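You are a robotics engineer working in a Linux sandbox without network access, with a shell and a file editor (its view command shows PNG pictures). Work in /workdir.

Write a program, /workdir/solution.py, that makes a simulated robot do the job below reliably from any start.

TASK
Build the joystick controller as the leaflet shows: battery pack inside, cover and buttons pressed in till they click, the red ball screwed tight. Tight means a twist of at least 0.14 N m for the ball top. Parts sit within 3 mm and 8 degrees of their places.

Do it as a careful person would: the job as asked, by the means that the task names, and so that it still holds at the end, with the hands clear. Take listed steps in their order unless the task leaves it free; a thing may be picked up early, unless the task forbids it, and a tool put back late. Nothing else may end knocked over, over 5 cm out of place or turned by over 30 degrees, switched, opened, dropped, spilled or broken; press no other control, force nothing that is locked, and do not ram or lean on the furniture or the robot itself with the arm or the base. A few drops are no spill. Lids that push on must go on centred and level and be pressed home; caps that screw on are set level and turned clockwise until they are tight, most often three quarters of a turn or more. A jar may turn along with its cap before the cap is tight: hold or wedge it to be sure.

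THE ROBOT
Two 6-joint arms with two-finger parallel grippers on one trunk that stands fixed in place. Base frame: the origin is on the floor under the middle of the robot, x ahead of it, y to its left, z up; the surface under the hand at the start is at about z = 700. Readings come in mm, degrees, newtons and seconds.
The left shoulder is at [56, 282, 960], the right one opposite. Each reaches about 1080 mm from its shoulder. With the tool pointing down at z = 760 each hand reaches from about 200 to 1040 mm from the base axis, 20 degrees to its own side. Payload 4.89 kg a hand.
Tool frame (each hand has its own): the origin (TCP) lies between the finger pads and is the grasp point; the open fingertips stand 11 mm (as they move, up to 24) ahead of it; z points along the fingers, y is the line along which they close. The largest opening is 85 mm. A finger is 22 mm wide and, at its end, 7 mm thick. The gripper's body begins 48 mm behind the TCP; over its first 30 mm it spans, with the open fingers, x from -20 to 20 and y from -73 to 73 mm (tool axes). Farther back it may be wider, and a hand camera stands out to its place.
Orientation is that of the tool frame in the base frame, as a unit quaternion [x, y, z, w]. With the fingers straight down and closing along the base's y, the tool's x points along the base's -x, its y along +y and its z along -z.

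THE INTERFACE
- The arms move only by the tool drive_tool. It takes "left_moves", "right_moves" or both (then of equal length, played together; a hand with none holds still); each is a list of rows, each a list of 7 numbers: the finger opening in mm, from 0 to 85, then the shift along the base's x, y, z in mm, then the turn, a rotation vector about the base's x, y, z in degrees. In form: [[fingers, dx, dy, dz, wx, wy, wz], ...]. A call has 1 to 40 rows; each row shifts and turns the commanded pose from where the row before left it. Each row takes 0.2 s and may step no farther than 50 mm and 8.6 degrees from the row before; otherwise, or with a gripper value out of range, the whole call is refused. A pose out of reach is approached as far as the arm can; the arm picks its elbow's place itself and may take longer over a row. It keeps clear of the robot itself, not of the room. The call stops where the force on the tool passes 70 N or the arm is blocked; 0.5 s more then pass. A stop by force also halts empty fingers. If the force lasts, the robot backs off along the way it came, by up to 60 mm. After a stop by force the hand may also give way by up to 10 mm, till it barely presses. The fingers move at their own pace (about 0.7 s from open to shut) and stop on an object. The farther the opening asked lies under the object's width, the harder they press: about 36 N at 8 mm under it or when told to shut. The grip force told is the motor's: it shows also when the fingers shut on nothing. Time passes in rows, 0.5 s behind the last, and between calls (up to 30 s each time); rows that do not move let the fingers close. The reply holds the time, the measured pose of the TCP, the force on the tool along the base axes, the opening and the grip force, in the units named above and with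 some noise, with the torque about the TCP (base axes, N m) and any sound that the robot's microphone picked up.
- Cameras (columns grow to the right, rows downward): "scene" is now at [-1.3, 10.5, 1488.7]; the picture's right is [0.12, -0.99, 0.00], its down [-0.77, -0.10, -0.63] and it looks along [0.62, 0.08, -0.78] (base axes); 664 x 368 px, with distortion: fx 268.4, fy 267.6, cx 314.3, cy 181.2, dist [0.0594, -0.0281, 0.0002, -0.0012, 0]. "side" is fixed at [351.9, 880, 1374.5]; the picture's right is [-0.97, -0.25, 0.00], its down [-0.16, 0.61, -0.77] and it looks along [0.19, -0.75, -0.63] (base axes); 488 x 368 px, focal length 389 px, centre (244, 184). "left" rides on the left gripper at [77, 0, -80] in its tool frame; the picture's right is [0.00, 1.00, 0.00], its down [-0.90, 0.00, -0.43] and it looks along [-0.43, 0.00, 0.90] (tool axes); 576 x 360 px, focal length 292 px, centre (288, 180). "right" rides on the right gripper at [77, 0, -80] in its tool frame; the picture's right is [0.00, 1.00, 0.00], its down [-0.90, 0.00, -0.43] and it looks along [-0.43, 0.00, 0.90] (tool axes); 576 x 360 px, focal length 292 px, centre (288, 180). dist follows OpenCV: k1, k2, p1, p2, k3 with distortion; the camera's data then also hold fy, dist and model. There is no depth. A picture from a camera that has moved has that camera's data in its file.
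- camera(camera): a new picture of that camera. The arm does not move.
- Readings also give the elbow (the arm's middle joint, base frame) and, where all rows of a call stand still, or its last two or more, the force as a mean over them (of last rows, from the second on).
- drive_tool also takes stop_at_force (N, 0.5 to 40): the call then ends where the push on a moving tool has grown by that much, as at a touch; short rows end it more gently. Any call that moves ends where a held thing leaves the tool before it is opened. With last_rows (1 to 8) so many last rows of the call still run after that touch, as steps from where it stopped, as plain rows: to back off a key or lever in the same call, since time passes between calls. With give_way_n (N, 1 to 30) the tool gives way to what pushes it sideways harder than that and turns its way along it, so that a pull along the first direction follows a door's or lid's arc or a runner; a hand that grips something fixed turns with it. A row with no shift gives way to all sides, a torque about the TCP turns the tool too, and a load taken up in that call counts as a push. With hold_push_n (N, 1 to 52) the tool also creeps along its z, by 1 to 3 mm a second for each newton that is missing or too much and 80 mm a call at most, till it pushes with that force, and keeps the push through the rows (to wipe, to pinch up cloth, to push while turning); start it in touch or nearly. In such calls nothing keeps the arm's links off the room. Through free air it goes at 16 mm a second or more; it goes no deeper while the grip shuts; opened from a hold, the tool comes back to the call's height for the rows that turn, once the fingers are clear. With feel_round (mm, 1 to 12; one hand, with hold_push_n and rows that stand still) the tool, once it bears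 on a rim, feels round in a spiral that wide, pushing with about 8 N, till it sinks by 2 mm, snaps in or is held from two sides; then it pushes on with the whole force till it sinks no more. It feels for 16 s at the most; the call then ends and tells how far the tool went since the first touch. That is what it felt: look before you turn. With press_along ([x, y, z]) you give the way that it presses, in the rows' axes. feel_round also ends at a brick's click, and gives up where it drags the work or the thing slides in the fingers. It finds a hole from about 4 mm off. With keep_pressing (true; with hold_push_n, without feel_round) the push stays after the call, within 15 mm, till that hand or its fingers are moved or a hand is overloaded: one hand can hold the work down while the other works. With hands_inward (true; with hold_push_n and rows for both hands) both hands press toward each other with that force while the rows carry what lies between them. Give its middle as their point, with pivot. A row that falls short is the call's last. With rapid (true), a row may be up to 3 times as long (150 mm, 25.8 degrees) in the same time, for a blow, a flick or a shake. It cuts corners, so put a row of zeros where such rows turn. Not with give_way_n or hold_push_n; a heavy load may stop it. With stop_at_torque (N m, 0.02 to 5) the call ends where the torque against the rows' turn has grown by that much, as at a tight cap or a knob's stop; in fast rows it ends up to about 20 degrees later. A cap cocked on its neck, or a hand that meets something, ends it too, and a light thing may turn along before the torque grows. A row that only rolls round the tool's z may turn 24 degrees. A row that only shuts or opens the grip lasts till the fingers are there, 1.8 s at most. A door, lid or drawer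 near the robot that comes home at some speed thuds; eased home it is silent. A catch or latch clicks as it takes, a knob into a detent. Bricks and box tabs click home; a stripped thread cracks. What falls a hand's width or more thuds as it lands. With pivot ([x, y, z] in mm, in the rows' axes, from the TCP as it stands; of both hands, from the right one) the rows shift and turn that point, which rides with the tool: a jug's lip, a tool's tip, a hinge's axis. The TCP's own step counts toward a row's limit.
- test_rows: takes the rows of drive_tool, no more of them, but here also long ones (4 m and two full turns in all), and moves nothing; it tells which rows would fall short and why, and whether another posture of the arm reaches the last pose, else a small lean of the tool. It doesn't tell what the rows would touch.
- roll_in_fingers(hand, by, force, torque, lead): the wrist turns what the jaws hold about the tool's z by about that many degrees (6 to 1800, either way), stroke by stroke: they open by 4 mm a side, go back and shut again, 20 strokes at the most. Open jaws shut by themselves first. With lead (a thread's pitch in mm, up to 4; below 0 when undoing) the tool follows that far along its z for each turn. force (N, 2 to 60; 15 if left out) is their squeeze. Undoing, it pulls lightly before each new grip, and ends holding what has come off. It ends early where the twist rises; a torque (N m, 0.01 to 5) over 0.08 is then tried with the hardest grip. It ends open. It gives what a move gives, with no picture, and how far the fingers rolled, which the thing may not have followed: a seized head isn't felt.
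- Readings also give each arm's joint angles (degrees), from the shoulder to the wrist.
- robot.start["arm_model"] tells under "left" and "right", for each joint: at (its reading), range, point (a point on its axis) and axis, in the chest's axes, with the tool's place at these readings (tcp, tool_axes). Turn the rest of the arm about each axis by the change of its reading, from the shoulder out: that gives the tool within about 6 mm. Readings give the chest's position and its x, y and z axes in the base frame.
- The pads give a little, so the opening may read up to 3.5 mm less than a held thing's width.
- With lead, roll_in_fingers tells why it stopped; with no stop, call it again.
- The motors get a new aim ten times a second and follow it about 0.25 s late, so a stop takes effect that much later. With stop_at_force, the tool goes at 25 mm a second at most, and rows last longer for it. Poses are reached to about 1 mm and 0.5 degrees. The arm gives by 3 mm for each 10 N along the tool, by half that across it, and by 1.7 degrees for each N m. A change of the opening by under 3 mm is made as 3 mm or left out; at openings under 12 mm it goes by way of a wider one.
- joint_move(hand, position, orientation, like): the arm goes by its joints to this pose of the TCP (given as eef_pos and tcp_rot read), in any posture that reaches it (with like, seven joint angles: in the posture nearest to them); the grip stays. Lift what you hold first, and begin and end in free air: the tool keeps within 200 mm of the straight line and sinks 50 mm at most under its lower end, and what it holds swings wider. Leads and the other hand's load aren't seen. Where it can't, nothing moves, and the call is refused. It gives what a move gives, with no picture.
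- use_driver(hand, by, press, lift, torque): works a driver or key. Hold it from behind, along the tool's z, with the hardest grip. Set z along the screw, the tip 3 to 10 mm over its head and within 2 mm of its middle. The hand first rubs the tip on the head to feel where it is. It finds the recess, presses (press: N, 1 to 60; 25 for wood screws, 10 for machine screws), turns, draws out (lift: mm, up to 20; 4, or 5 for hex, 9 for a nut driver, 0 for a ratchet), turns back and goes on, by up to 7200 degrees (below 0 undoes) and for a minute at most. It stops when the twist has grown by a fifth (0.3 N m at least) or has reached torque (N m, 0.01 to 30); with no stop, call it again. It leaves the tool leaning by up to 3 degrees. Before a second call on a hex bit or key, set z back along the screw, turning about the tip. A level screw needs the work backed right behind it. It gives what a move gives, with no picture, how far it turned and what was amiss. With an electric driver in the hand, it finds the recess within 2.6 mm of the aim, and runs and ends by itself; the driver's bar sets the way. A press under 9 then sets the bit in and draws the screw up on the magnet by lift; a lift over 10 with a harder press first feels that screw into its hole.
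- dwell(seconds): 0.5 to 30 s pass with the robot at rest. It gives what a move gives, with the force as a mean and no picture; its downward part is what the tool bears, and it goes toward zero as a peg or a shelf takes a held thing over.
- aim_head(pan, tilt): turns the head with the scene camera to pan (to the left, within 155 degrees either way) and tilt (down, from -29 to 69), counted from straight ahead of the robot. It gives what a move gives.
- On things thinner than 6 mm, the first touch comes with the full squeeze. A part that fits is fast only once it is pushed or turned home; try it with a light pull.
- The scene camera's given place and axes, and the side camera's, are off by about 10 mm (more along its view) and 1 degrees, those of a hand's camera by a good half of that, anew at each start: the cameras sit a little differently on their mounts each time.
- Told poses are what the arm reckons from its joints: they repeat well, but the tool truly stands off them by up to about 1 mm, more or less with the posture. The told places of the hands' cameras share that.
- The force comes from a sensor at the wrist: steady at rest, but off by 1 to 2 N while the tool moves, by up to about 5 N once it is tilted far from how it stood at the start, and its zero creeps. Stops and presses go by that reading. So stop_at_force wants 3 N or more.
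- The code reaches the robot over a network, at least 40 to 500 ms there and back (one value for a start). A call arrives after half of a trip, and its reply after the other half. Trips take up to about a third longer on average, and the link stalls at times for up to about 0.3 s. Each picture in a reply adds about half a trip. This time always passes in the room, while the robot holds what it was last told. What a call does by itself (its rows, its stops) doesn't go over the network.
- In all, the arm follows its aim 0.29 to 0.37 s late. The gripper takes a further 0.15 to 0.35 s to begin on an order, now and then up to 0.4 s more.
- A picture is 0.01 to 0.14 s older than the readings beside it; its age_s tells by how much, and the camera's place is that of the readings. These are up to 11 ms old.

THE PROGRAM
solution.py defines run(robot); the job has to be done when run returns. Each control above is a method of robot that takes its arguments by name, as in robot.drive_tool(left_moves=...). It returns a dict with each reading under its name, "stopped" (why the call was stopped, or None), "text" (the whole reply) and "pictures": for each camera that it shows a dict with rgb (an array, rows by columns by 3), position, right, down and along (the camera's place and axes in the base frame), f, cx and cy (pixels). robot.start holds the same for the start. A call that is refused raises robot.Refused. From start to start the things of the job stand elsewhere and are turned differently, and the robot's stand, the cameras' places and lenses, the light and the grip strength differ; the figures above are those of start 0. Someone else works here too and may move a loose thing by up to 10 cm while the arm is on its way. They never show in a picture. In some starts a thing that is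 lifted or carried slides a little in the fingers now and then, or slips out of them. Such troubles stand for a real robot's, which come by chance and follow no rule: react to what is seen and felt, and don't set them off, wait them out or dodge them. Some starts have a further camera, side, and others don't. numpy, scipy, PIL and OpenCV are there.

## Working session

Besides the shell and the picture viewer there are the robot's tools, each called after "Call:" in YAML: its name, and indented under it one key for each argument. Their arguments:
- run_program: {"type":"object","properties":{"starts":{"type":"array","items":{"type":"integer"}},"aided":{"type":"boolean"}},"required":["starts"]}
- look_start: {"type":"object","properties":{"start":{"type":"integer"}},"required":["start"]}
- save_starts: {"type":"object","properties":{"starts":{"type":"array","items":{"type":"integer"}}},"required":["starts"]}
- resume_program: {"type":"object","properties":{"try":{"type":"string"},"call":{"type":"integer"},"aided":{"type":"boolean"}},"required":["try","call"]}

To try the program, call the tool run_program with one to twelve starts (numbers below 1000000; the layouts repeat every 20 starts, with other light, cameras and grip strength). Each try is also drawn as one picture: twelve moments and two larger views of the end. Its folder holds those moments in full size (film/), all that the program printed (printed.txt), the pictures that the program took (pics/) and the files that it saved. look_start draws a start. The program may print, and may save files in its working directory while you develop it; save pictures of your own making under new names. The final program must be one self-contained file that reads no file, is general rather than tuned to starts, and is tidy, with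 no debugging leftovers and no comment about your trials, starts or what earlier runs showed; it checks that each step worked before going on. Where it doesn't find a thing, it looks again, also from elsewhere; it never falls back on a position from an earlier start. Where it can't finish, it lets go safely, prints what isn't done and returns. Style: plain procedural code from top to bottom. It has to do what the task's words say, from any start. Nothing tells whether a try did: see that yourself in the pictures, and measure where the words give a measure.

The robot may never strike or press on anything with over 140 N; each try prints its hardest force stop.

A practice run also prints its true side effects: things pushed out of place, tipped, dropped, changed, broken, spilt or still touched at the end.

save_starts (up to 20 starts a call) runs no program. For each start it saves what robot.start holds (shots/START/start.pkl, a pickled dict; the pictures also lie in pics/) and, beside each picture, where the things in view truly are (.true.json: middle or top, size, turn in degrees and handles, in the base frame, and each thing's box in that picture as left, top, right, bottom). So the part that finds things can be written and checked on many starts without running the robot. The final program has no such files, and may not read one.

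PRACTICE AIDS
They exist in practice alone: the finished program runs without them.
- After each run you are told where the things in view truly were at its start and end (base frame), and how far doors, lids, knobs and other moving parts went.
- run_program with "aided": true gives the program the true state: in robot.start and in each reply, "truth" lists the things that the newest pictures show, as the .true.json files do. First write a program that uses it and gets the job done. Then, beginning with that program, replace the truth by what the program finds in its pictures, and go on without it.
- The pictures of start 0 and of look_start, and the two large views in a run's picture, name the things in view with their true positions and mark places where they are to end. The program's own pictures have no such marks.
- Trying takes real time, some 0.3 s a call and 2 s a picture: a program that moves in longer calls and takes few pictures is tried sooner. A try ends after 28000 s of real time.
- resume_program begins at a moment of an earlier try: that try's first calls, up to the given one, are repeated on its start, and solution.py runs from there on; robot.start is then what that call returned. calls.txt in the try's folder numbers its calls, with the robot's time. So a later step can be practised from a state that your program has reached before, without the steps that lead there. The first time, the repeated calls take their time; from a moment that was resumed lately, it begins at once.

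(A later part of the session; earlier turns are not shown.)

```bash
cd /workdir && sed -n 1,330p src/6_steps.py
```

```text
# ---------------------------------------------------------------- finding a part

def look_down(arm, place, height):
    """A picture from nearly straight above this place of the table."""
    travel(arm, pose((place[0] + 25.0, place[1], arm["panel"] - CASE_HEIGHT + height), TOOL_DOWN), 85.0)
    return picture(arm)


def within_reach(arm, point):
    return reachable(arm, point) and before_leaflet(arm["work"]["case"], point)


def failures(work, name, frame):
    """The poses about this place in which the part was thought to be and could not be taken."""
    return [other for other in work["failed at"][name]
            if np.linalg.norm((middle_of(name, frame) - middle_of(name, other))[:2]) < 10]


def rated(work, name, quality, frame):
    """The quality of a find, less for each time it has failed there and for lying down without a cause."""
    doubt = sum(0.15 if other[:3, 2] @ frame[:3, 2] > 0.9 else 0.05 for other in failures(work, name, frame))
    return quality - doubt - (0.0 if upright(frame) else 0.03 if work["mishap"] else 0.25)


def survey(arm, view, wanted):
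    """Notes where this picture shows the hand's other loose parts. Returns the wanted one's quality and pose."""
    work, result = arm["work"], (0.0, None)
    seats = [seat_pose(work["case"], name)[:3, 3] for name in work["done"]]
    unmoved = {name: middle_of(name, frame) for name, frame in work["parts"].items()
               if name not in work["done"] and colour_match(view, name, frame) > 0.5}
    for name in (name for name, part in PARTS.items() if name not in work["done"] and part["hand"] == arm["hand"]):
        known = work["parts"].get(name)
        if name != wanted and known is not None:
            if name in unmoved or not in_sight(view, middle_of(name, known)[None])[0]:
                continue
        taken = seats + [place for other, place in unmoved.items() if other != name]
        finds = [(rated(work, name, quality, frame), frame)
                 for quality, frame in spot(view, name, work["case"], taken, name == wanted)
                 if quality > POSSIBLE and within_reach(arm, middle_of(name, frame))]
        best = max(finds, key=lambda find: find[0], default=(0.0, None))
        if name == wanted:
            result = best
        elif best[0] > SURE:
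            work["parts"][name] = best[1]
    return result


def find_part(arm, name):
    """Looks for the part where it was last seen, then ever farther around. Returns its pose and a view from above."""
    work, side = arm["work"], SIDE[arm["hand"]]
    known = work["parts"].get(name)
    last = apply(work["case"], (-40, side * 290, 0))[:2] if known is None else middle_of(name, known)[:2]
    grid = [np.array([x, side * y]) for x in (360.0, 560.0, 760.0) for y in (-250.0, -50.0, 200.0, 480.0)]
    stations = [(last, 185.0)] * (known is not None) + [(last - [60, 0], 300.0)]
    stations += [(last + [shift, 0], 185.0) for shift in (-80, 80)]
    stations += [(place, 300.0) for place in sorted(grid, key=lambda place: np.linalg.norm(place + [40, 0] - last))]
    best = (0.0, None, None)
    for place, height in stations:
        retries = 0 if best[1] is None else min(len(failures(work, name, best[1])), 3)
        if best[0] + 0.15 * retries > (SURE if np.linalg.norm(place - last) < 250 else LIKELY):
            break
        if not reachable(arm, place + [25, 0]) or (height < 200 and not within_reach(arm, np.r_[place, TABLE_Z])):
            continue
        view = look_down(arm, place, height)
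        quality, frame = survey(arm, view, name)
        if frame is not None and (height > 200 or np.linalg.norm(middle_of(name, frame)[:2] - place) > 45):
            view = look_down(arm, middle_of(name, frame), 185.0 + 35 * over_case(work["case"], frame[:3, 3]))
            quality, frame = survey(arm, view, name)
        if quality > best[0]:
            best = (quality, frame, view)
    if best[1] is None:
        raise GiveUp("the %s is not to be found" % name)
    work["parts"][name] = best[1]
    return best[1:]


# ---------------------------------------------------------------- taking and carrying a part

def floor_under(arm, name, frame):
    """The level that the part rests on, and the level that the fingertips must stay above."""
    table, low = arm["panel"] - CASE_HEIGHT, lowest(name, frame)
    if over_case(arm["work"]["case"], middle_of(name, frame)):
        return arm["panel"], arm["panel"]
    levels = table + np.array([0, TRAY_FLOOR] + [RAIL_TOP] * (name == "washer"))
    level = levels[np.abs(levels - low).argmin()]
    return level, min(level, table + TRAY_FLOOR)


def grip_for(name, frame):
    """The width between the fingers, the height gripped and how far past it the fingertips go."""
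    width, height, tips = PARTS[name]["grip"]
    if not upright(frame):
        width, height, tips = PARTS[name].get("fallen_grip", (width, height, height - 6.0))
    return width, height, height - tips


def grip_pose(name, frame, axes, floor):
    """The tool's pose for a deep grip on the part with these axes, the fingertips above the floor."""
    width, height, depth = grip_for(name, frame)
    middle = apply(frame, height * UP)
    corner = middle[2] + depth * axes[2, 2] - PAD_HALF_WIDTH * abs(axes[2, 0])
    depth -= max(floor + 0.5 - corner, 0) / -axes[2, 2]
    return pose(middle + (depth - fingertip(width)) * axes[:, 2], axes)


def loose_parts(work, but):
    return {name: frame for name, frame in work["parts"].items() if name != but and name not in work["done"]}


def clearance(arm, name, tool, opening):
    """About how far the open gripper at this pose stays from things, and the loose part that it meets, if any."""
    work = arm["work"]
    things = [(None, frame, solids) for frame, solids in built(work) + [(work["case"], CASE_SOLIDS)]]
    things += [(other, frame, PARTS[other]["solids"]) for other, frame in loose_parts(work, name).items()]
    fingers = gripper_solids(opening)
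    finger_points = apply(tool, joined([solid_lines(solid, UP, 4.0) for solid in fingers])[0])
    for margin in (0.0, 1.5, 3.0):
        for other, frame, solids in things:
            points = apply(frame, joined([solid_lines(solid, 300 * UP, 4.0) for solid in solids])[0])
            high_points = points[points[:, 2] > finger_points[:, 2].min()]
            low_fingers = finger_points[finger_points[:, 2] < points[:, 2].max() - 0.1]
            if inside(fingers, apply(inverse(tool), high_points), margin).any() \
                    or inside(solids, apply(inverse(frame), low_fingers), margin).any():
                return margin - 1.5, other if margin == 0 else None
    return 3.0, None


def choose_grip(arm, name, frame):
    """The tool's axes and the opening that keep clearest of the part's neighbours, and the one still in the way."""
    work = arm["work"]
    if yaw_period(name, nearest_rest(name, frame)):
        yaws = [wrapped(heading(frame[:3, 1]) - 90, 180)]
    else:
        first = heading(work["case"][:3, 0]) - 90 * SIDE[arm["hand"]] * (name == "washer")
        yaws = [wrapped(first + change, 181) for change in (0, 30, -30, 60, -60, 90)]
        yaws = np.roll(yaws, len(failures(work, name, frame)))
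    floor, best = floor_under(arm, name, frame)[1], None
    for opening in grip_for(name, frame)[0] + np.array([14.0, 7.0]):
        for axes in map(tool_axes, yaws):
            room, neighbour = clearance(arm, name, grip_pose(name, frame, axes, floor), opening)
            if best is None or room > best[0]:
                best = (room, axes, opening, neighbour)
    return best[1:]


def refit(arm, views, name, frame):
    """The part's pose from several views, put on its floor where it is near it, and the share of edges met."""
    solids, rest = PARTS[name]["solids"], nearest_rest(name, frame)
    turning = 3.0 if yaw_period(name, rest) else 0.01
    leaning, reaches = (8.0, (8, 6, 4, 3, 3, 2)) if name == "washer" else (2.0, (6, 4, 3, 2))
    covers = [(raised(arm["work"]["case"], -1.0), CASE_SOLIDS[:1])]
    free, share = fit_part(views, solids, frame, (3, 3, 3, leaning, leaning, turning), reaches, covers)
    flat = resting(name, middle_of(name, free), floor_under(arm, name, free)[0], rest, heading(free[:3, 1]) - 90)
    flat, flat_share = fit_part(views, solids, flat, (3, 3, 0.01, 0.01, 0.01, turning), (3, 2, 1.5), covers)
    alike = abs((middle_of(name, flat) - middle_of(name, free))[2]) < 2.5 and flat[:3, 2] @ free[:3, 2] > 0.997
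    return (flat, max(flat_share, share)) if alike or flat_share > share - 0.1 else (free, share)


def holding(arm):
    load = arm["load"]
    return bool(load) and not stopped_by(arm, "left the tool") and abs(reading(arm, "width") - load["width"]) < 3.5


def centred(held, height):
    """A part's pose in the tool frame once the fingers have pushed it to their middle and squared it."""
    own_z = unit(held[:3, 2] * [1, 0, 1])
    own_y = np.array([0.0, 1.0 if held[1, 1] > 0 else -1.0, 0.0])
    axes = np.stack([np.cross(own_y, own_z), own_y, own_z], -1)
    return pose(apply(held, height * UP) * [1, 0, 1] - height * own_z, axes)


def mistaken(view, name, frame):
    """Whether the colour at this pose suits another part of the same shape better."""
    twins = [other for other, part in PARTS.items() if part["solids"] == PARTS[name]["solids"]]
    return max(colour_fill(view, other, frame) for other in twins) > colour_fill(view, name, frame) + 0.4


def close_in(arm, name, frame, view, axes, opening):
    """Brings the open fingers around the part, with a look from above it and one from there.

    Returns its pose, or None if it isn't where it was seen or the fingers meet something."""
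    part = PARTS[name]
    needed = 0.55 * part["clear"] * 0.6 ** min(len(failures(arm["work"], name, frame)), 2)
    for stage in ("above", "around"):
        grip = grip_pose(name, frame, axes, floor_under(arm, name, frame)[1])
        above = raised(grip, max(apply(frame, hull(name))[:, 2].max() + 10 - lowest_tip(grip, opening), 22.0))
        if stage == "above":
            there = travel(arm, raised(above, 25), opening) and move(arm, above, hold=1, stop_at_force=5)
        else:
            if np.linalg.norm((above - arm["aim"])[:2, 3]) > 1.5:
                move(arm, at_height(above, arm["aim"][2, 3]))
            there = move(arm, grip, step=3.0, hold=1, stop_at_force=5)
            if not there and tool_pose(arm)[2, 3] < grip[2, 3] + 3:
                there = move(arm, raised(arm["aim"], 1.0), hold=1)
        if not there:
            arm["work"]["mishap"] = True
            return None
        before, view = view, picture(arm)
        closer, share = refit(arm, [before, view], name, frame)
        newest = fit_part([view], part["solids"], closer, (0.3,) * 6, (2,))[1]
        if min(share, newest) < needed or np.linalg.norm((closer - frame)[:2, 3]) > 4 \
                or (stage == "above" and mistaken(view, name, closer)):
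            return None
        frame = arm["work"]["parts"][name] = closer
    return frame


def lift(arm):
    """Lifts the gripped part clear of its place. Tells whether it is still held."""
    name = arm["load"]["name"]
    arm["work"]["handled"].add(name)
    arm["work"]["failed at"][name] = []
    top = raised(arm["aim"], max(arm["panel"] + 22 - lowest(name, load_pose(arm)), 35.0))
    return shift_load(arm, raised(arm["aim"], 12), step=6.0) and shift_load(arm, top)


def take(arm, name, frame, view, axes, opening):
    """Grips the part and lifts it. Tells whether it is in the hand."""
    closer = close_in(arm, name, frame, view, axes, opening)
    if closer is not None:
        width, height, _ = grip_for(name, closer)
        move(arm, opening=width - 10, hold=2)
        arm["load"] = {"name": name, "width": width, "pose": centred(inverse(tool_pose(arm)) @ closer, height)}
        if holding(arm):
            return lift(arm)
        arm["load"] = None
        move(arm, opening=opening, hold=1)
    arm["work"]["failed at"][name].append(frame)
    rise(arm, 50)
    return False


def fish_out(arm, name, frame, axes):
    """Grips a part as it comes, across the usual way and above a tray's rim, and lifts it.

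    Tells whether it is in the hand."""
    if yaw_period(name, nearest_rest(name, frame)):
        axes = tool_axes(wrapped(heading(frame[:3, 1]), 180))
    opening = np.ptp(apply(frame, hull(name)) @ axes[:, 1]) + 17
    tips = floor_under(arm, name, frame)[1] + 8
    grip = pose(np.r_[middle_of(name, frame)[:2], tips + fingertip(opening)], axes)
    if travel(arm, raised(grip, 50), opening) and colour_fill(picture(arm), name, frame) > 0.2:
        move(arm, grip, step=3.0, stop_at_force=5)
        if tool_pose(arm)[2, 3] < grip[2, 3] + 8:
            move(arm, raised(arm["aim"], 2.0), opening=0.0, hold=4)
            if reading(arm, "width") > np.ptp(hull(name), axis=0).min() - 8:
                arm["load"] = {"name": name, "width": reading(arm, "width"), "pose": inverse(tool_pose(arm)) @ frame}
                return lift(arm)
            move(arm, opening=opening, hold=1)
    arm["work"]["failed at"][name].append(frame)
    rise(arm, 50)
    return False


def load_pose(arm):
    return tool_pose(arm) @ arm["load"]["pose"]


def let_go(arm, room=6.0, hold=1):
    """Opens the fingers by this much and notes where the part was."""
    load = arm["load"]
    arm["work"]["parts"][load["name"]], arm["load"] = load_pose(arm), None
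    move(arm, opening=load["width"] + room, hold=hold)


def still_held(arm):
    """Tells whether the part is in the fingers; if not, lets it come to rest and clears the place."""
    if holding(arm):
        return True
    arm["work"]["mishap"] = True
    let_go(arm, hold=6)
    rise(arm, 40, step=15.0)
    return False


def shift_load(arm, goal, step=25.0):
    """Moves the tool with its load through free air. Tells whether the part is still held."""
    move(arm, goal, step=step, hold=1)
    if holding(arm) and arm["reply"]["stopped"]:
        raise GiveUp("the way of the %s is blocked" % arm["load"]["name"])
    return still_held(arm)


def carry(arm, goal):
    """Carries the held part, at the height it needs, to above this pose and down to it. Tells if it is still held."""
    name, to_tool = arm["load"]["name"], inverse(arm["load"]["pose"])
    here = load_pose(arm)
    path = np.linspace(here[:2, 3], goal[:2, 3], 40)
    near_shaft = np.linalg.norm(path - apply(arm["work"]["case"], SHAFT + (0,))[:2], axis=1).min() < 62
    level = max(arm["panel"] + (SHAFT_HEIGHT + 14 if near_shaft else 22), lowest(name, goal))
    way = [here, raised(here, max(level - lowest(name, here), 0)), raised(goal, level - lowest(name, goal)), goal]
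    for before, after in zip(way, way[1:]):
        change = np.abs(after - before)
        if (change.max() > 2.0 or change[:3, :3].max() > 0.02) and not shift_load(arm, after @ to_tool):
            return False
    return True


def check_grip(arm, view):
    """Corrects the held part's pose in the tool frame where this picture shows that it has slid or swung."""
    load = arm["load"]
    part = PARTS[load["name"]]
    local = dict(view, pose=inverse(view["tool"]) @ view["pose"], tool=np.eye(4))
    grasp = pose(part["grip"][1] * UP)
    solids = [(kind, middle - grasp[:3, 3], size) for kind, middle, size in part["solids"]]
    before = load["pose"] @ grasp
    results = []
    for swings, doubt in ((0.0,), 0.01), ((0.0, -14.0, 14.0), 0.01 if load["name"] == "ball" else 4.0):
        best = (before, 0.3)
        for guess in [(0, 0, slide, 0, swing, 0) for swing in swings for slide in (0, 3, 6, 9, 12, -3)]:
            now, share = fit_part([local], solids, nudged(before, guess), (0.2, 0.1, 3, 0.01, doubt, 0.01),
                                  (6, 4, 3, 2, 1.5))
            if share > best[1] + 0.04:
                best = (now, share)
            if best[1] > 0.85 * part["clear"]:
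                break
        results.append(best)
    (slid, slid_share), (swung, swung_share) = results
    slide = slid[2, 3] - before[2, 3]
    if swung_share > slid_share + 0.12 and abs(turn_vector(swung[:3, :3] @ before[:3, :3].T)[1]) > 7:
        load["pose"] = swung @ inverse(grasp)
    elif slide > 1.0 or slide < -2.5:
        load["pose"] = raised(load["pose"], slide)


def put_down(arm, rest=0.0, yaw=None):
    """Sets the held part down on the free table in front of the case, in this rest pose, and lets go."""
    work, name, to_tool = arm["work"], arm["load"]["name"], inverse(arm["load"]["pose"])
```

```bash
cd /workdir && sed -n 330,600p src/6_steps.py
```

```text
    work, name, to_tool = arm["work"], arm["load"]["name"], inverse(arm["load"]["pose"])
    others = [frame[:2, 3] for frame in loose_parts(work, name).values()]
    places = [apply(work["case"], (-CASE_HALF[0] - 120, y, 0))[:2] for y in (0, -70, 70)]
    place = max(places, key=lambda place: min([np.linalg.norm(place - other) for other in others] + [130.0]))
    yaw = heading(load_pose(arm)[:3, 1]) - 90 if yaw is None else yaw
    goal = resting(name, place, arm["panel"] - CASE_HEIGHT, rest, yaw)
    if carry(arm, raised(goal, CASE_HEIGHT + 22)) and shift_load(arm, raised(goal, 25) @ to_tool, step=20.0):
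        move(arm, raised(goal, -3) @ to_tool, step=1.5, stop_at_force=3)
        let_go(arm, 15.0, hold=2)
        move(arm, nudged(arm["aim"], np.r_[-30 * arm["aim"][:3, 2] + 15 * UP, 0, 0, 0]), step=15.0)
        rise(arm, 110)


def turn_over(arm, name, frame, view):
    """Brings a fallen part a step nearer to standing upright.

    First it is laid down in the open, its top to the side away from the arm. There the hand takes it
    leaning one way, leans far over the other way and sets it down."""
    work, away = arm["work"], -90 * SIDE[arm["hand"]]
    rest = nearest_rest(name, frame)
    period = yaw_period(name, rest)
    askew = wrapped(heading(frame[:3, 1]) - 90 - away, period) if period else 0.0
    work["mishap"] = True
    if in_the_open(work["case"], middle_of(name, frame)) and abs(askew) < 25:
        frame = resting(name, middle_of(name, frame), lowest(name, frame), rest, away + askew)
        swing = rest if rest < FARTHEST_SWING else PARTS[name].get("swing", FARTHEST_SWING)
        axes = tool_axes(askew - away, swing - FARTHEST_LEAN)
        if take(arm, name, frame, view, axes, grip_for(name, frame)[0] + 15):
            put_down(arm, rest - swing, away)
    elif take(arm, name, frame, view, *choose_grip(arm, name, frame)[:2]):
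        yaw = heading(load_pose(arm)[:3, 1]) - 90
        put_down(arm, rest, yaw + wrapped(away - yaw, period) if period else yaw)


# ---------------------------------------------------------------- fitting a part

def over_seat(arm, height):
    """The held part's pose, upright, with its foot this far over its entry."""
    name, case = arm["load"]["name"], arm["work"]["case"]
    part, ahead = PARTS[name], heading(case[:3, 0])
    yaw = heading((arm["aim"] @ arm["load"]["pose"])[:3, 1]) - 90
    if name != "washer":
        yaw += wrapped(ahead, 180) - lean_and_yaw(arm["aim"][:3, :3])[2]
    if part["period"]:
        yaw += wrapped(ahead - yaw, 180)
    return pose(apply(case, part["seat"][:2] + (part["entry"] + height,)), turn([0, 0, yaw]))


def depth_reached(arm):
    return arm["panel"] + PARTS[arm["load"]["name"]]["entry"] - load_pose(arm)[2, 3]


def lead_in(arm):
    """Leads the held part into its hole or onto the shaft. Tells whether it went in; if not, the hand is empty."""
    work, load = arm["work"], arm["load"]
    part = PARTS[load["name"]]
    for _ in range(4):
        if not carry(arm, over_seat(arm, 14.0 if part["entry"] else 22.0)):
            return False
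        view = picture(arm)
        check_grip(arm, view)
        if not track_case(arm, view):
            refind_case(arm)
            continue
        goal = over_seat(arm, 3.0)
        if np.linalg.norm((goal - load_pose(arm))[:2, 3]) > 6:
            continue
        needed = part["within"]
        if settle(arm, goal @ inverse(load["pose"]), load["pose"][:3, 3], step=5.0):
            room = lowest_tip(arm["aim"], load["width"]) - arm["panel"] - 1.5
            move(arm, raised(arm["aim"], -min(3.0 + part["sink"], room)), step=1.5, stop_at_force=4)
            if -2.0 < depth_reached(arm) < needed and holding(arm):
                move(arm, hold=4, hold_push_n=5, feel_round=2.5)
                needed -= 2.0 * stopped_by(arm, "held from two sides")
        if not still_held(arm):
            return False
        if depth_reached(arm) > needed:
            return True
        rise(arm, max(depth_reached(arm), 0) + 14, step=8.0)
    put_down(arm)
    if load["name"] == "ball" and work["mishap"]:
        # Its hole may face sideways, out of sight. Taken to lie on its side, it gets turned over.
        place = middle_of("ball", work["parts"]["ball"])
        work["parts"]["ball"] = resting("ball", place, arm["panel"] - CASE_HEIGHT, 83, -90 * SIDE[arm["hand"]])
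    return False


def bring(arm, name):
    """Finds the part, takes it and leads it in, or else does one step to get at it. Tells whether it is in."""
    work = arm["work"]
    left = work["parts"].get(name)
    frame, view = find_part(arm, name)
    if name == "ball" and work["mishap"]:
        frame = work["parts"][name] = ball_as_it_lies(view, frame, left)
    axes, opening, neighbour = choose_grip(arm, name, frame)
    if neighbour and not work["failed at"][neighbour]:
        frame, view = find_part(arm, neighbour)
        if take(arm, neighbour, frame, view, *choose_grip(arm, neighbour, frame)[:2]):
            put_down(arm, nearest_rest(neighbour, frame))
    elif len(failures(work, name, frame)) % 3 == 2 and name != "washer" \
            and not in_the_open(work["case"], middle_of(name, frame)):
        if fish_out(arm, name, frame, axes):
            put_down(arm, nearest_rest(name, frame))
    elif not upright(frame):
        turn_over(arm, name, frame, view)
    elif take(arm, name, frame, view, axes, opening) and lead_in(arm):
        if PARTS[name]["ending"] != "screw":
            let_go(arm)
            rise(arm, 30 + 25 * (name == "washer"), step=15.0)
        return True
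    return False


def press_home(arm, name, snaps_before):
    """Presses on the part's middle with shut fingers. Tells whether it went home, with a click if it has one."""
    part, clicks = PARTS[name], PARTS[name]["ending"] == "click"
    home = pose(apply(seat_pose(arm["work"]["case"], name), (part["height"] + fingertip(0)) * UP),
                tool_axes(lean_and_yaw(arm["aim"][:3, :3])[2]))
    travel(arm, raised(home, 22), 0.0)
    move(arm, raised(home, -3), step=2.0, stop_at_force=4)
    if tool_pose(arm)[2, 3] > home[2, 3] + 4:
        move(arm, hold=4, hold_push_n=8)
    is_home = False
    if -2.5 < tool_pose(arm)[2, 3] - home[2, 3] < 4:
        for force in (15, 25, 35, 45, 52) if clicks else (8, 20):
            move(arm, hold=4, hold_push_n=force)
            proud = abs(tool_pose(arm)[2, 3] - home[2, 3])
            is_home = arm["snaps"] > snaps_before or (force > 50 and proud < 0.7) if clicks else proud < 1.5
            if is_home:
                break
    rise(arm, 45, step=20.0)
    return is_home


def ball_grip(arm, height, yaw):
    """The tool's pose around the ball where it stands on the thread, this far over its seat."""
    ball = seat_pose(arm["work"]["case"], "ball", height)
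    return grip_pose("ball", ball, tool_axes(wrapped(heading(ball[:3, 0]), 180) + yaw), ball[2, 3])


def screw_down(arm, height):
    """Rolls the ball down the thread; an empty hand takes it at this height first. Tells whether it got seated."""
    if arm["load"] is None:
        travel(arm, ball_grip(arm, height + 35, 0), 50.0)
        if not move(arm, ball_grip(arm, height, 0), step=3.0, hold=1, stop_at_force=5):
            return False
        move(arm, opening=25.0, hold=2)
    arm["work"]["parts"]["ball"], arm["load"] = seat_pose(arm["work"]["case"], "ball"), None
    if abs(reading(arm, "width") - PARTS["ball"]["grip"][0]) > 3.5:
        return False
    move(arm, hold=3, hold_push_n=5)
    for _ in range(6):
        command(arm, "roll_in_fingers", hand=arm["hand"], by=720, force=20, torque=0.2, lead=1.0)
        arm["aim"], arm["opening"] = tool_pose(arm), reading(arm, "width")
        if arm["reply"]["stopped"]:
            break
    return stopped_by(arm, "twist")


def tighten(arm):
    """Turns the seated ball with the hardest grip till the wrist feels a firm twist, and a little more."""
    for twist in TWISTS:
        grip = ball_grip(arm, 0.0, 25)
        grip[:2, 3] = tool_pose(arm)[:2, 3]
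        move(arm, opening=50.0)
        move(arm, grip, hold=1)
        move(arm, opening=0.0, hold=2)
        move(arm, nudged(grip, (0, 0, 0, 0, 0, -50)), swing=1.5, stop_at_torque=twist)
        if stopped_by(arm, "torque"):
            move(arm, nudged(arm["aim"], (0, 0, 0, 0, 0, -8)), swing=2.0)
            return True
    return False


def sits(arm, name):
    """How far above its seat the part stands, or None if a look doesn't show it there."""
    part, work = PARTS[name], arm["work"]
    for _ in range(2):
        seat = seat_pose(work["case"], name)
        top = max(part["height"], part["entry"] - part["seat"][2])
        travel(arm, pose(apply(seat, (top + 65) * UP), TOOL_DOWN), 60.0)
        view = picture(arm)
        if track_case(arm, view, [(seat, part["solids"])]):
            break
        refind_case(arm)
    covers = [(work["case"], CASE_SOLIDS[1:] * (name in ("sleeve", "washer")))] + built(work)
    body = (raised(work["case"], -8.5 if name == "battery" else -1.0), CASE_SOLIDS[:1])
    best, best_share = None, 0.45
    for height in (0.0, 4.0, 8.0):
        seat = seat_pose(work["case"], name, height)
        frame, share = fit_part([view], part["solids"], seat, (0.3, 0.3, 3, 1, 1, 0.01), (4, 3, 2, 1.5),
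                                covers + [body])
        if share > best_share and frame[2, 2] > np.cos(np.radians(8)) and colour_fill(view, name, frame, covers) > 0.2:
            best, best_share = frame[2, 3] - seat[2, 3] + height, share + 0.05
    return best


def fasten(arm, name, height, snaps_before):
    """Presses or screws the part home, as it needs. Tells whether it is home."""
    ending = PARTS[name]["ending"]
    if ending in ("push", "click"):
        return press_home(arm, name, snaps_before)
    if ending == "screw":
        tight = screw_down(arm, height) and tighten(arm)
        move(arm, opening=55.0, hold=1)
        rise(arm, 45, step=15.0)
        if not tight:
            return False
    height = sits(arm, name)
    return height is not None and height < 2.5


def fit_in(arm, name):
    """Brings one part to its seat and fastens it, over again where a step fails."""
    work, snaps_before, attempts = arm["work"], arm["snaps"], 0
    for _ in range(16):
        at_seat = name in work["handled"] and over_case(work["case"], work["parts"][name][:3, 3])
        height = sits(arm, name) if at_seat and attempts < 3 else None
        if height is None:
            snaps_before, attempts = arm["snaps"], 0
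            if not bring(arm, name):
                continue
        if fasten(arm, name, height, snaps_before):
            work["done"].append(name)
            return
        attempts += 1
    raise GiveUp("the %s would not go in" % name)


def leave_safely(arm):
    """Sets down what the hand still holds, where it was taken from, and parks the arm."""
    if holding(arm):
        origin = arm["work"]["parts"][arm["load"]["name"]] @ inverse(arm["load"]["pose"])
        rise(arm, max(arm["panel"] + 130 - tool_pose(arm)[2, 3], 0))
        move(arm, at_height(origin, arm["aim"][2, 3]), step=25.0, stop_at_force=10)
        move(arm, at_height(arm["aim"], origin[2, 3] - 3), step=5.0, stop_at_force=4)
        let_go(arm)
    park(arm)


def run(robot):
    work = {"case": None, "parts": {}, "done": [], "handled": set(), "mishap": False,
            "failed at": {name: [] for name in PARTS}}
    arms = {hand: new_arm(robot, hand, work) for hand in SIDE}
    arm = arms["right"]
    try:
        for hand in SIDE:
            park(arms[hand])
        calibrate(arm)
        for name, part in PARTS.items():
            if part["hand"] != arm["hand"]:
                park(arm)
                arm = arms[part["hand"]]
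                work["case"] = at_height(work["case"], arm["panel"])
                if arm["table"] is None:
                    calibrate(arm)
            fit_in(arm, name)
        print("The controller is built.")
    except (GiveUp, robot.Refused, ValueError, cv2.error) as trouble:
        missing = ", ".join(name for name in PARTS if name not in work["done"])
        print("Not done: %s. Still to fit: %s." % (trouble, missing))
    leave_safely(arm)
```

```bash
cd /workdir && cat src/5_motion.py; cat dev/build.sh dev/plan5.py dev/trouble.py dev/hook.py
```

```text
# ---------------------------------------------------------------- moving and looking
# An arm is a dict: the robot, the hand's name, its last reply, what it was last told, what is known of its
# camera, its load (the held part's name, width and pose in the tool frame) and the work, which both arms share.

class GiveUp(Exception):
    """The job can't go on."""


def new_arm(robot, hand, work):
    arm = {"robot": robot, "hand": hand, "work": work, "reply": robot.start, "snaps": 0, "load": None,
           "mount": pose(CAMERA_AT, CAMERA_AXES), "table": None, "panel": TABLE_Z + CASE_HEIGHT}
    arm["aim"], arm["opening"] = tool_pose(arm), min(reading(arm, "width"), 85.0)
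    return arm


def reading(arm, name):
    return arm["reply"][arm["hand"] + "_" + name]


def tool_pose(arm):
    return pose(reading(arm, "eef_pos"), Rotation.from_quat(reading(arm, "tcp_rot")).as_matrix())


def command(arm, control, **arguments):
    """Calls one of the robot's controls, keeps the reply and counts the snaps heard."""
    arm["reply"] = getattr(arm["robot"], control)(**arguments)
    arm["snaps"] += any("heard" in line and "snap" in line for line in arm["reply"]["text"].splitlines())
    return arm["reply"]


def stopped_by(arm, words):
    return words in (arm["reply"]["stopped"] or "")


def lean_and_yaw(axes):
    """The tool's lean from straight down, as a rotation vector, with its yaw as the third number."""
    sideways = np.cross(-UP, axes[:, 2])
    lean = unit(sideways) * np.degrees(np.arctan2(np.linalg.norm(sideways), -axes[2, 2]))
    return lean + UP * heading(-(turn(-lean) @ axes)[:, 0])


def move(arm, goal=None, opening=None, step=45.0, swing=8.0, hold=0, **options):
    """Moves the tool straight to goal and holds still for some rows. Tells whether it got there."""
    start = arm["aim"]
    goal = start if goal is None else goal
    arm["opening"] = float(np.clip(arm["opening"] if opening is None else opening, 0, 85))
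    first, last = lean_and_yaw(start[:3, :3]), lean_and_yaw(goal[:3, :3])
    shift = goal[:3, 3] - start[:3, 3]
    turning = np.linalg.norm((last - first)[:2]) + abs(last - first)[2]
    count = int(np.ceil(max(np.linalg.norm(shift) / step, turning / swing, 1)))
    way = [turn(angles * [1, 1, 0]) @ turn(angles * UP) for angles in np.linspace(first, last, count + 1)]
    rows = [[arm["opening"], *map(float, shift / count), *map(float, turn_vector(after @ before.T))]
            for before, after in zip(way, way[1:])]
    rows += [[arm["opening"]] + [0.0] * 6] * hold
    for index in range(0, len(rows), 40):
        if command(arm, "drive_tool", **{arm["hand"] + "_moves": rows[index:index + 40]}, **options)["stopped"]:
            break
    tool = tool_pose(arm)
    off = np.linalg.norm(tool[:3, 3] - goal[:3, 3])
    askew = np.linalg.norm(turn_vector(tool[:3, :3] @ goal[:3, :3].T))
    there = bool(off < 3 and askew < 2 and not arm["reply"]["stopped"] and "hold_push_n" not in options)
    arm["aim"] = goal if there else tool
    return there


def raised(frame, height):
    return pose(frame[:3, 3] + height * UP, frame[:3, :3])


def at_height(frame, z):
    return raised(frame, z - frame[2, 3])


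def rise(arm, height, **options):
    """Goes straight up by this much, even if the last order lies deeper than the tool stands."""
    goal = raised(pose(tool_pose(arm)[:3, 3], arm["aim"][:3, :3]), height)
    for _ in range(3):
        if move(arm, goal, **options) or tool_pose(arm)[2, 3] > goal[2, 3] - 3:
            return


def settle(arm, goal, point=(0.0, 0.0, 0.0), **options):
    """Goes to goal and trims until this point of the tool frame is in its place."""
    if not move(arm, goal, hold=1, **options) and (arm["reply"]["stopped"] or not move(arm, goal, hold=1, **options)):
        return False
    for _ in range(4):
        error = apply(goal, point) - apply(tool_pose(arm), point)
        if np.linalg.norm(error[:2]) < 0.4:
            break
        if not move(arm, nudged(arm["aim"], np.r_[0.7 * error[:2], 0, 0, 0, 0]), hold=1):
            return False
    return True


def travel(arm, goal, opening=None):
    """Takes the empty hand to goal: up, across above everything on the case, and down."""
    here = tool_pose(arm)
    level = arm["panel"] + SHAFT_HEIGHT + 75
    if here[2, 3] < level - 3 and np.linalg.norm((goal - here)[:2, 3]) > 5:
        rise(arm, level - here[2, 3])
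    if goal[2, 3] < level - 3 and np.linalg.norm((goal - here)[:2, 3]) > 5:
        move(arm, at_height(goal, level), opening)
    return move(arm, goal, opening, hold=1) or move(arm, goal, opening, hold=1)


def reachable(arm, point):
    return np.hypot(point[0] - ARM_BASE[0], point[1] - SIDE[arm["hand"]] * ARM_BASE[1]) < ARM_REACH


def park(arm):
    travel(arm, pose((480.0, SIDE[arm["hand"]] * 520.0, 1000.0), TOOL_DOWN), 85.0)


def picture(arm):
    """A view from the hand's camera, once the arm has come to rest."""
    command(arm, "dwell", seconds=0.5)
    taken = arm["robot"].camera(camera=arm["hand"])["pictures"][arm["hand"]]
    view = make_view(taken, tool_pose(arm), reading(arm, "width"), arm["mount"])
    view["table"] = arm["table"]
    return view


def look_at(arm, point, distance, yaw=0.0, pitch=0.0, above=25.0):
    """A picture with the point this far from the camera and this far above the picture's middle."""
    axes = tool_axes(yaw, pitch)
    travel(arm, pose(point - axes @ (CAMERA_AT + CAMERA_AXES @ [0, -above, distance]), axes), 85.0)
    return picture(arm)


def seat_pose(case, name, height=0.0):
    return case @ pose(PARTS[name]["seat"] + height * UP)


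def built(work):
    """What stands on the case, as (pose, solids) pairs."""
    return [(seat_pose(work["case"], name), PARTS[name]["solids"]) for name in work["done"] if name != "battery"]


def places_for_case(arm):
    """Where to look for the case: where it was last seen, where the head camera sees it, then all over the table."""
    if arm["work"]["case"] is not None:
        yield arm["work"]["case"][:2, 3]
    for pan in (0, -20, 20):
        park(arm)
        command(arm, "aim_head", pan=pan, tilt=52)
        view = make_view(arm["robot"].camera(camera="scene")["pictures"]["scene"])
        case, score = rough_case(view, SHARED_MIDDLE, SHARED_HALF, arm["panel"])
        if score > 0.2:
            yield case[:2, 3]
    for x in (-0.3, 0.3):
        for y in (-0.5, 0.0, 0.5):
            yield SHARED_MIDDLE + SHARED_HALF * np.array([x, y])


def calibrate(arm):
    """Finds the case with the hand camera, and from five views of it how that camera sits on the hand."""
    work, side = arm["work"], SIDE[arm["hand"]]
    for place in places_for_case(arm):
        for distance, reach in ((380, 160), (270, 60)):
            views = [look_at(arm, np.r_[place, arm["panel"]], distance)]
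            case, score = rough_case(views[0], place, reach, arm["panel"])
            place = case[:2, 3]
            if score < 0.3:
                break
        if score < 0.3:
            continue
        work["case"] = case
        seen = fit_case(views, case, (10, 10, 10, 3), (12, 8, 5, 3, 2), work["done"], built(work))[0]
        case, mount = at_height(seen, arm["panel"]), raised(arm["mount"], seen[2, 3] - arm["panel"])
        views += [look_at(arm, case[:3, 3], far, side * yaw, pitch)
                  for yaw, pitch, far in ((50, 5, 250), (0, 22, 240), (-35, -12, 240), (-85, 5, 280))]
        case, mount, share = fit_case(views, case, (10, 10, 5, 3), (14, 10, 7, 5, 3, 2, 1.5), work["done"], built(work),
                                      mount, (8, 8, 10, 1, 1, 1))
        if share > 0.7:
            work["case"], arm["mount"], arm["panel"], arm["table"] = case, mount, case[2, 3], table_colour(views, case)
            return
    raise GiveUp("the %s camera can't make out the case" % arm["hand"])


def track_case(arm, view, covers=()):
    """Follows small shifts of the case in this picture. Tells whether it is still about where it was."""
    work, load = arm["work"], arm["load"]
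    covers = built(work) + list(covers)
    if load:
        covers.append((view["tool"] @ load["pose"], PARTS[load["name"]]["solids"]))
    for reaches in ((4, 3, 2, 1.5), (14, 10, 7, 4, 3, 2, 1.5)):
        case, _, share = fit_case([view], work["case"], (3, 3, 0.5, 1), reaches, work["done"], covers)
        if share > 0.65:
            work["case"] = at_height(case, arm["panel"])
            return True
    return False


def refind_case(arm):
    """Looks for the case anew from high above; the hand keeps what it holds."""
    work = arm["work"]
    for offset in ((0, 0), (-70, 80), (-70, -80), (60, 0)):
        rise(arm, max(arm["panel"] + 150 - tool_pose(arm)[2, 3], 0))
        move(arm, pose(work["case"][:3, 3] + [offset[0] - 20, offset[1], 220], TOOL_DOWN), step=30, hold=1)
        view = picture(arm)
        case, score = rough_case(view, work["case"][:2, 3], 130, arm["panel"])
        if score > 0.25:
            before, work["case"] = work["case"], case
            if track_case(arm, view):
                return
            work["case"] = before
    raise GiveUp("the case is no longer to be seen")
#!/bin/bash
cd /workdir; cat src/*.py "$@" > solution.py; python3 -m py_compile solution.py && python3 -m pyflakes solution.py 2>/dev/null; wc -l solution.py

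ONLY = ['sleeve', 'washer', 'ball']
PLAN = {}
_fit_in5 = fit_in
def fit_in(arm, name):
    if name == 'sleeve':
        x, y = arm['work']['case'][:2, 3]
        k = (int(round((x - 590) / 50)) + 4 * int(round((y + 100) / 50))) % 6
        _log('variant', k)
        PLAN.update(ball=[(0.0, 0, 0), (0.6, 0, 0), (0.1, 50, 0), (0.85, 0, 0), (0.3, 0, 0), (0.0, 60, 60)][k],
                    washer=[(0.05, 0, 0), (0.0, 20, 0), (0.7, 0, 0), (0.25, 0, 0), (0.1, 0, 0), (0.45, 0, 0)][k])
    _fit_in5(arm, name)


# ---- dev: induced drops.  PLAN[name] = (fraction of the way, lean before release, yaw)
import random as _random
_move = move
def move(arm, goal=None, opening=None, **k):
    load = arm['load']
    if load and goal is not None and load['name'] in PLAN and np.linalg.norm((goal - arm['aim'])[:2, 3]) > 100:
        f, lean, yaw = PLAN.pop(load['name'])
        _log('INDUCED drop %.2f lean %d' % (f, lean))
        was, start = arm['opening'], arm['aim']
        def at(f): return pose(start[:3, 3] + f * (goal - start)[:3, 3], start[:3, :3])
        if lean:
            g = raised(at(f), 8); g[:3, :3] = turn([-SIDE[arm['hand']] * lean, 0, 0]) @ turn([0, 0, yaw]) @ g[:3, :3]
            _move(arm, g, step=25.0); _move(arm, opening=load['width'] + 10, hold=2); _move(arm, raised(at(f), 8), opening=was, hold=1)
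        else:
            d = (goal - start)[:3, 3]; n = max(int(np.linalg.norm(d) / 25), 3); m = int(round(f * n))
            rows = [[was, *map(float, d / n), 0, 0, 0]] * max(m - 2, 0) + [[load['width'] + 8, *map(float, d / n * (f > 0)), 0, 0, 0]] * 3
            command(arm, 'drive_tool', **{arm['hand'] + '_moves': rows}); arm['aim'] = tool_pose(arm)
            _move(arm, opening=was, hold=2)
        return False
    return _move(arm, goal, opening, **k)
_fit_in2 = fit_in
def fit_in(arm, name):
    if name in ONLY:
        try: _fit_in2(arm, name)
        except GiveUp as e:
            _log('GIVEUP', e); print('GIVEUP', e); _S.setdefault('skip', set()).add(name)
            if holding(arm): leave_safely(arm)
    else: _S.setdefault('skip', set()).add(name)


# ---- dev instrumentation
import time as _time, pickle as _pickle, traceback as _tb
np.set_printoptions(suppress=True, precision=2, linewidth=200)
_S = {'n': 0, 'depth': 0}
def _log(*a):
    with open('log.txt', 'a') as f: print(' ' * _S['depth'], *a, file=f)
def _fmt(x):
    if isinstance(x, np.ndarray) and x.shape == (4, 4): return 'P%s z%s y%.1f' % (x[:3, 3].round(1), x[:3, 2].round(2), heading(x[:3, 1]) - 90)
    if isinstance(x, np.ndarray) and x.shape == (3, 3): return 'R%s' % lean_and_yaw(x).round(0)
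    if isinstance(x, np.ndarray): return str(x) if x.size < 5 else 'arr'
    if isinstance(x, dict): return '' if 'robot' in x else 'view%s' % x.get('n', '') if 'rgb' in x else 'dict'
    if isinstance(x, (tuple, list)): return '(' + ', '.join(_fmt(i) for i in x[:4]) + ')'
    if isinstance(x, (float, np.floating)): return '%.2f' % x
    return str(x)
def _wrap(name, quiet=False):
    f = globals()[name]
    def g(*a, **k):
        if not quiet: _log('>', name, *[_fmt(x) for x in a if not isinstance(x, list)]); _S['depth'] += 1
        try: r = f(*a, **k)
        finally: _S['depth'] -= not quiet
        _log('<', name, *([_fmt(x) for x in a if isinstance(x, str)] if quiet else []), '=', _fmt(r)); return r
    globals()[name] = g
for _n in 'calibrate find_part take fish_out put_down turn_over lead_in press_home sits screw_down tighten fit_in refind_case'.split(): _wrap(_n)
for _n in 'survey choose_grip refit track_case'.split(): _wrap(_n, True)
_check_grip = check_grip
def check_grip(arm, view):
    b = arm['load']['pose']; _check_grip(arm, view); _log('< check_grip', arm['load']['name'], _fmt(b), 'CHANGED ' + _fmt(arm['load']['pose']) if np.abs(b - arm['load']['pose']).max() > 0 else '')
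_still_held = still_held
def still_held(arm):
    if not holding(arm): _log('> lose', _fmt(load_pose(arm)))
    return _still_held(arm)
_fit_case = fit_case
def fit_case(*a, **k):
    r = _fit_case(*a, **k); _log('  case', _fmt(r[0]), 'share %.2f' % r[2]); return r
_command = command
def command(arm, control, **k):
    r = _command(arm, control, **k); h = arm['hand']
    extra = [l for l in r['text'].split('\n') if not l.startswith(('t:', 'left_', 'right_', 'chest', 'head pan', 'left joints', 'right joints')) and 'changed by as much' not in l]
    rows = k.get(h + '_moves')
    if control != 'dwell': _log('.', control[:5], h[0], rows and (rows[0][0], np.sum(rows, 0)[1:].round(1)), {a: b for a, b in k.items() if 'moves' not in a} or '', 'at', r[h + '_eef_pos'], 'F', r[h + '_wrist_force'], 'w', r[h + '_width'], 't', r['t'], *extra)
    return r
_NAMES = {'battery': 'battery pack', 'cover': 'battery cover', 'sleeve': 'sleeve', 'washer': 'washer', 'ball': 'ball top'}
def _truth(arm):
    name = next((n for n in PARTS if n not in arm['work']['done'] and n not in _S.get('skip', ())), None)
    return name and [(t['centre'], t['yaw'], t['tilt']) for t in _S.get('truth') or [] if _NAMES.get(name, name + ' arcade') in t['name']] or ''
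_picture = picture
def picture(arm):
    v = _picture(arm); _S['n'] += 1; v['n'] = _S['n']
    w = arm['work']
    _pickle.dump(dict(jpg=cv2.imencode('.png', np.clip(v['rgb'], 0, 255).round().astype(np.uint8))[1], view={a: b for a, b in v.items() if a != 'rgb'}, work=w, panel=arm['panel'], mount=arm['mount'], load=arm['load']), open('v%03d.pkl' % _S['n'], 'wb'))
    _log('picture', _S['n'], _truth(arm)); return v
_run = run
def run(robot):
    t = _time.process_time()
    class R:
        def __getattr__(self, n): return getattr(robot0, n)
        def camera(self, **k):
            r = robot0.camera(**k); _S['truth'] = r.get('truth'); return r
    robot0, robot = robot, R()
    try: _run(robot)
    except Exception: _log(_tb.format_exc()); print(_tb.format_exc()[-700:])
    print('cpu %.0f s, pictures %d' % (_time.process_time() - t, _S['n']))
```

```bash
cd /workdir && dev/build.sh dev/hook.py dev/plan5.py dev/trouble.py
```

```text
1611 solution.py
```

Call:
run_program:
  starts: [15,3,11]
  aided: true

```text
start 15: the program ran to its end; ended at 909 s after 403 calls; force stops 0; side effects: none; picture: runs/038_start15/film.png
truly, at the start (base frame, mm): battery pack middle [740.0, 275.0, 717.0], turned -90.0 degrees; lever sleeve middle [643.0, 413.0, 716.0], turned -21.0 degrees; dust washer middle [635.0, 235.0, 714.0], turned -90.0 degrees; red arcade button middle [689.0, -235.0, 721.0], turned -179.0 degrees; yellow arcade button middle [827.0, -312.0, 721.0], turned -179.0 degrees; green arcade button middle [757.0, -233.0, 721.0], turned -179.0 degrees; blue arcade button middle [759.0, -313.0, 721.0], turned -179.0 degrees; orange arcade button middle [691.0, -315.0, 721.0], turned -179.0 degrees; teal arcade button middle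 [621.0, -236.0, 721.0], turned -179.0 degrees; small white arcade button middle [623.0, -316.0, 721.0], turned -179.0 degrees; small pink arcade button middle [825.0, -232.0, 721.0], turned -179.0 degrees; battery cover middle [820.0, 275.0, 714.0], turned -90.0 degrees; ball top middle [687.0, 275.0, 721.0], turned -180.0 degrees; joystick controller case middle [740.0, 0.0, 748.0], turned -90.0 degrees; lever parts tray middle [725.0, 275.0, 708.0], turned -90.0 degrees; button tray middle [724.0, -274.0, 706.0], turned -89.0 degrees
truly, at the end (base frame, mm): battery pack middle [779.0, 259.0, 717.0], turned -96.0 degrees; lever sleeve middle [714.0, 79.0, 769.0], turned -17.0 degrees; dust washer middle [714.0, 79.0, 754.0], turned -81.0 degrees; red arcade button middle [689.0, -235.0, 721.0], turned -179.0 degrees; yellow arcade button middle [827.0, -312.0, 721.0], turned -179.0 degrees; green arcade button middle [757.0, -233.0, 721.0], turned -179.0 degrees; blue arcade button middle [759.0, -313.0, 721.0], turned -179.0 degrees; orange arcade button middle [691.0, -315.0, 721.0], turned -179.0 degrees; teal arcade button middle [621.0, -236.0, 721.0], turned -179.0 degrees; small white arcade button middle [623.0, -316.0, 721.0], turned -179.0 degrees; small pink arcade button middle [825.0, -232.0, 721.0], turned -179.0 degrees; battery cover middle [827.0, 276.0, 714.0], turned -89.0 degrees; ball top middle [714.0, 78.0, 802.0], turned -22.0 degrees
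The controller is built.
cpu 12 s, pictures 64

start 3: the program ran to its end; ended at 628 s after 269 calls; force stops 0; side effects: none; picture: runs/038_start3/film.png
truly, at the start (base frame, mm): battery pack middle [590.0, 175.0, 717.0], turned -90.0 degrees; lever sleeve middle [457.0, 305.0, 716.0], turned 143.0 degrees; dust washer middle [485.0, 135.0, 714.0], turned -90.0 degrees; red arcade button middle [541.0, -335.0, 721.0], turned -180.0 degrees; yellow arcade button middle [677.0, -415.0, 721.0], turned -180.0 degrees; green arcade button middle [609.0, -335.0, 721.0], turned -180.0 degrees; blue arcade button middle [609.0, -415.0, 721.0], turned -180.0 degrees; orange arcade button middle [541.0, -415.0, 721.0], turned -180.0 degrees; teal arcade button middle [473.0, -335.0, 721.0], turned -180.0 degrees; small white arcade button middle [473.0, -415.0, 721.0], turned -180.0 degrees; small pink arcade button middle [677.0, -335.0, 721.0], turned -180.0 degrees; battery cover middle [670.0, 175.0, 714.0], turned -90.0 degrees; ball top middle [537.0, 175.0, 721.0], turned -180.0 degrees; button tray middle [575.0, -375.0, 706.0], turned -90.0 degrees; joystick controller case middle [590.0, -100.0, 748.0], turned -90.0 degrees; lever parts tray middle [575.0, 175.0, 708.0], turned -90.0 degrees
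truly, at the end (base frame, mm): battery pack middle [590.0, 175.0, 717.0], turned -90.0 degrees; lever sleeve middle [564.0, -22.0, 769.0], turned 139.0 degrees; dust washer middle [564.0, -22.0, 754.0], turned -28.0 degrees; red arcade button middle [541.0, -335.0, 721.0], turned -180.0 degrees; yellow arcade button middle [677.0, -415.0, 721.0], turned -180.0 degrees; green arcade button middle [609.0, -335.0, 721.0], turned -180.0 degrees; blue arcade button middle [609.0, -415.0, 721.0], turned -180.0 degrees; orange arcade button middle [541.0, -415.0, 721.0], turned -180.0 degrees; teal arcade button middle [473.0, -335.0, 721.0], turned -180.0 degrees; small white arcade button middle [473.0, -415.0, 721.0], turned -180.0 degrees; small pink arcade button middle [677.0, -335.0, 721.0], turned -180.0 degrees; battery cover middle [670.0, 175.0, 714.0], turned -90.0 degrees; ball top middle [564.0, -22.0, 802.0], turned -34.0 degrees; button tray middle [575.0, -375.0, 706.0], turned -90.0 degrees; game chip middle [760.0, 530.0, 703.0], turned 90.0 degrees; game chip middle [760.0, 490.0, 703.0], turned 90.0 degrees
The controller is built.
cpu 8 s, pictures 47

start 11: the program ran to its end; ended at 872 s after 447 calls; force stops 0; side effects: none; picture: runs/038_start11/film.png
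truly, at the start (base frame, mm): battery pack middle [640.0, 325.0, 717.0], turned -90.0 degrees; lever sleeve middle [535.0, 365.0, 721.0], turned -90.0 degrees; dust washer middle [535.0, 285.0, 714.0], turned -90.0 degrees; red arcade button middle [590.0, -195.0, 721.0], turned -179.0 degrees; yellow arcade button middle [727.0, -274.0, 721.0], turned -179.0 degrees; green arcade button middle [658.0, -195.0, 721.0], turned -179.0 degrees; blue arcade button middle [659.0, -275.0, 721.0], turned -179.0 degrees; orange arcade button middle [591.0, -275.0, 721.0], turned -179.0 degrees; teal arcade button middle [522.0, -196.0, 721.0], turned -179.0 degrees; small white arcade button middle [523.0, -276.0, 721.0], turned -179.0 degrees; small pink arcade button middle [726.0, -194.0, 721.0], turned -179.0 degrees; battery cover middle [720.0, 325.0, 714.0], turned -90.0 degrees; ball top middle [587.0, 325.0, 721.0], turned -180.0 degrees; lever parts tray middle [625.0, 325.0, 708.0], turned -90.0 degrees; button tray middle [624.0, -235.0, 706.0], turned -89.0 degrees; joystick controller case middle [640.0, 50.0, 748.0], turned -90.0 degrees
truly, at the end (base frame, mm): battery pack middle [628.0, 324.0, 717.0], turned -91.0 degrees; lever sleeve middle [614.0, 128.0, 769.0], turned -90.0 degrees; dust washer middle [614.0, 128.0, 754.0], turned 114.0 degrees; red arcade button middle [590.0, -195.0, 721.0], turned -179.0 degrees; yellow arcade button middle [727.0, -274.0, 721.0], turned -179.0 degrees; green arcade button middle [658.0, -195.0, 721.0], turned -179.0 degrees; blue arcade button middle [659.0, -275.0, 721.0], turned -179.0 degrees; orange arcade button middle [591.0, -275.0, 721.0], turned -179.0 degrees; teal arcade button middle [522.0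, -196.0, 721.0], turned -179.0 degrees; small white arcade button middle [523.0, -276.0, 721.0], turned -179.0 degrees; small pink arcade button middle [726.0, -194.0, 721.0], turned -179.0 degrees; battery cover middle [708.0, 323.0, 714.0], turned -91.0 degrees; ball top middle [614.0, 128.0, 802.0], turned -114.0 degrees; lever parts tray middle [613.0, 325.0, 708.0], turned -91.0 degrees; button tray middle [624.0, -235.0, 706.0], turned -89.0 degrees; game chip middle [810.0, 520.0, 703.0], turned 90.0 degrees
The controller is built.
cpu 18 s, pictures 91
```

```bash
cd /workdir && python3 dev/sumlog.py '038*' | cut -c1-220 | head -120
```

```text
runs/038_start11 | sleeve: 5p T 1p L 1p s=-0.19 | washer: 3p T [drop 0.00 lean 20] THUD LOSE Lfail 3p LEFT Tfail 2p Tfail 2p Tfail 2p Tfail 2p Tfail 5p Tfail 14p Tfail 15p T 1p L 1p s=0.31 | ball: 3p T [drop 0.60 lean 0]
    sits -0.1 0.3 0.0 | feel ['ball']
runs/038_start15 | washer: 3p T [drop 0.45 lean 0] THUD LOSE Lfail 4p LEFT Tfail 3p T 1p f L 1p s=-0.04 | ball: 3p T [drop 0.00 lean 60] THUD LOSE Lfail 3p T 1p f 1p f 1p f 1p f PUT_DOWN Lfail 1p TURN_OVER 2p T PUT_DOWN 
    sits -0.1 -0.0 -0.2 | feel ['washer', 'ball']
runs/038_start3 | washer: 3p T [drop 0.05 lean 0] THUD LOSE Lfail 3p T 1p L 1p s=-0.49 | ball: 3p T [drop 0.00 lean 0] THUD LOSE Lfail 2p TURN_OVER 2p T PUT_DOWN 1p TURN_OVER 2p T PUT_DOWN 1p TURN_OVER 2p T PUT_DOWN 1p T
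    sits -0.5 -0.4 0.1 | feel []
```

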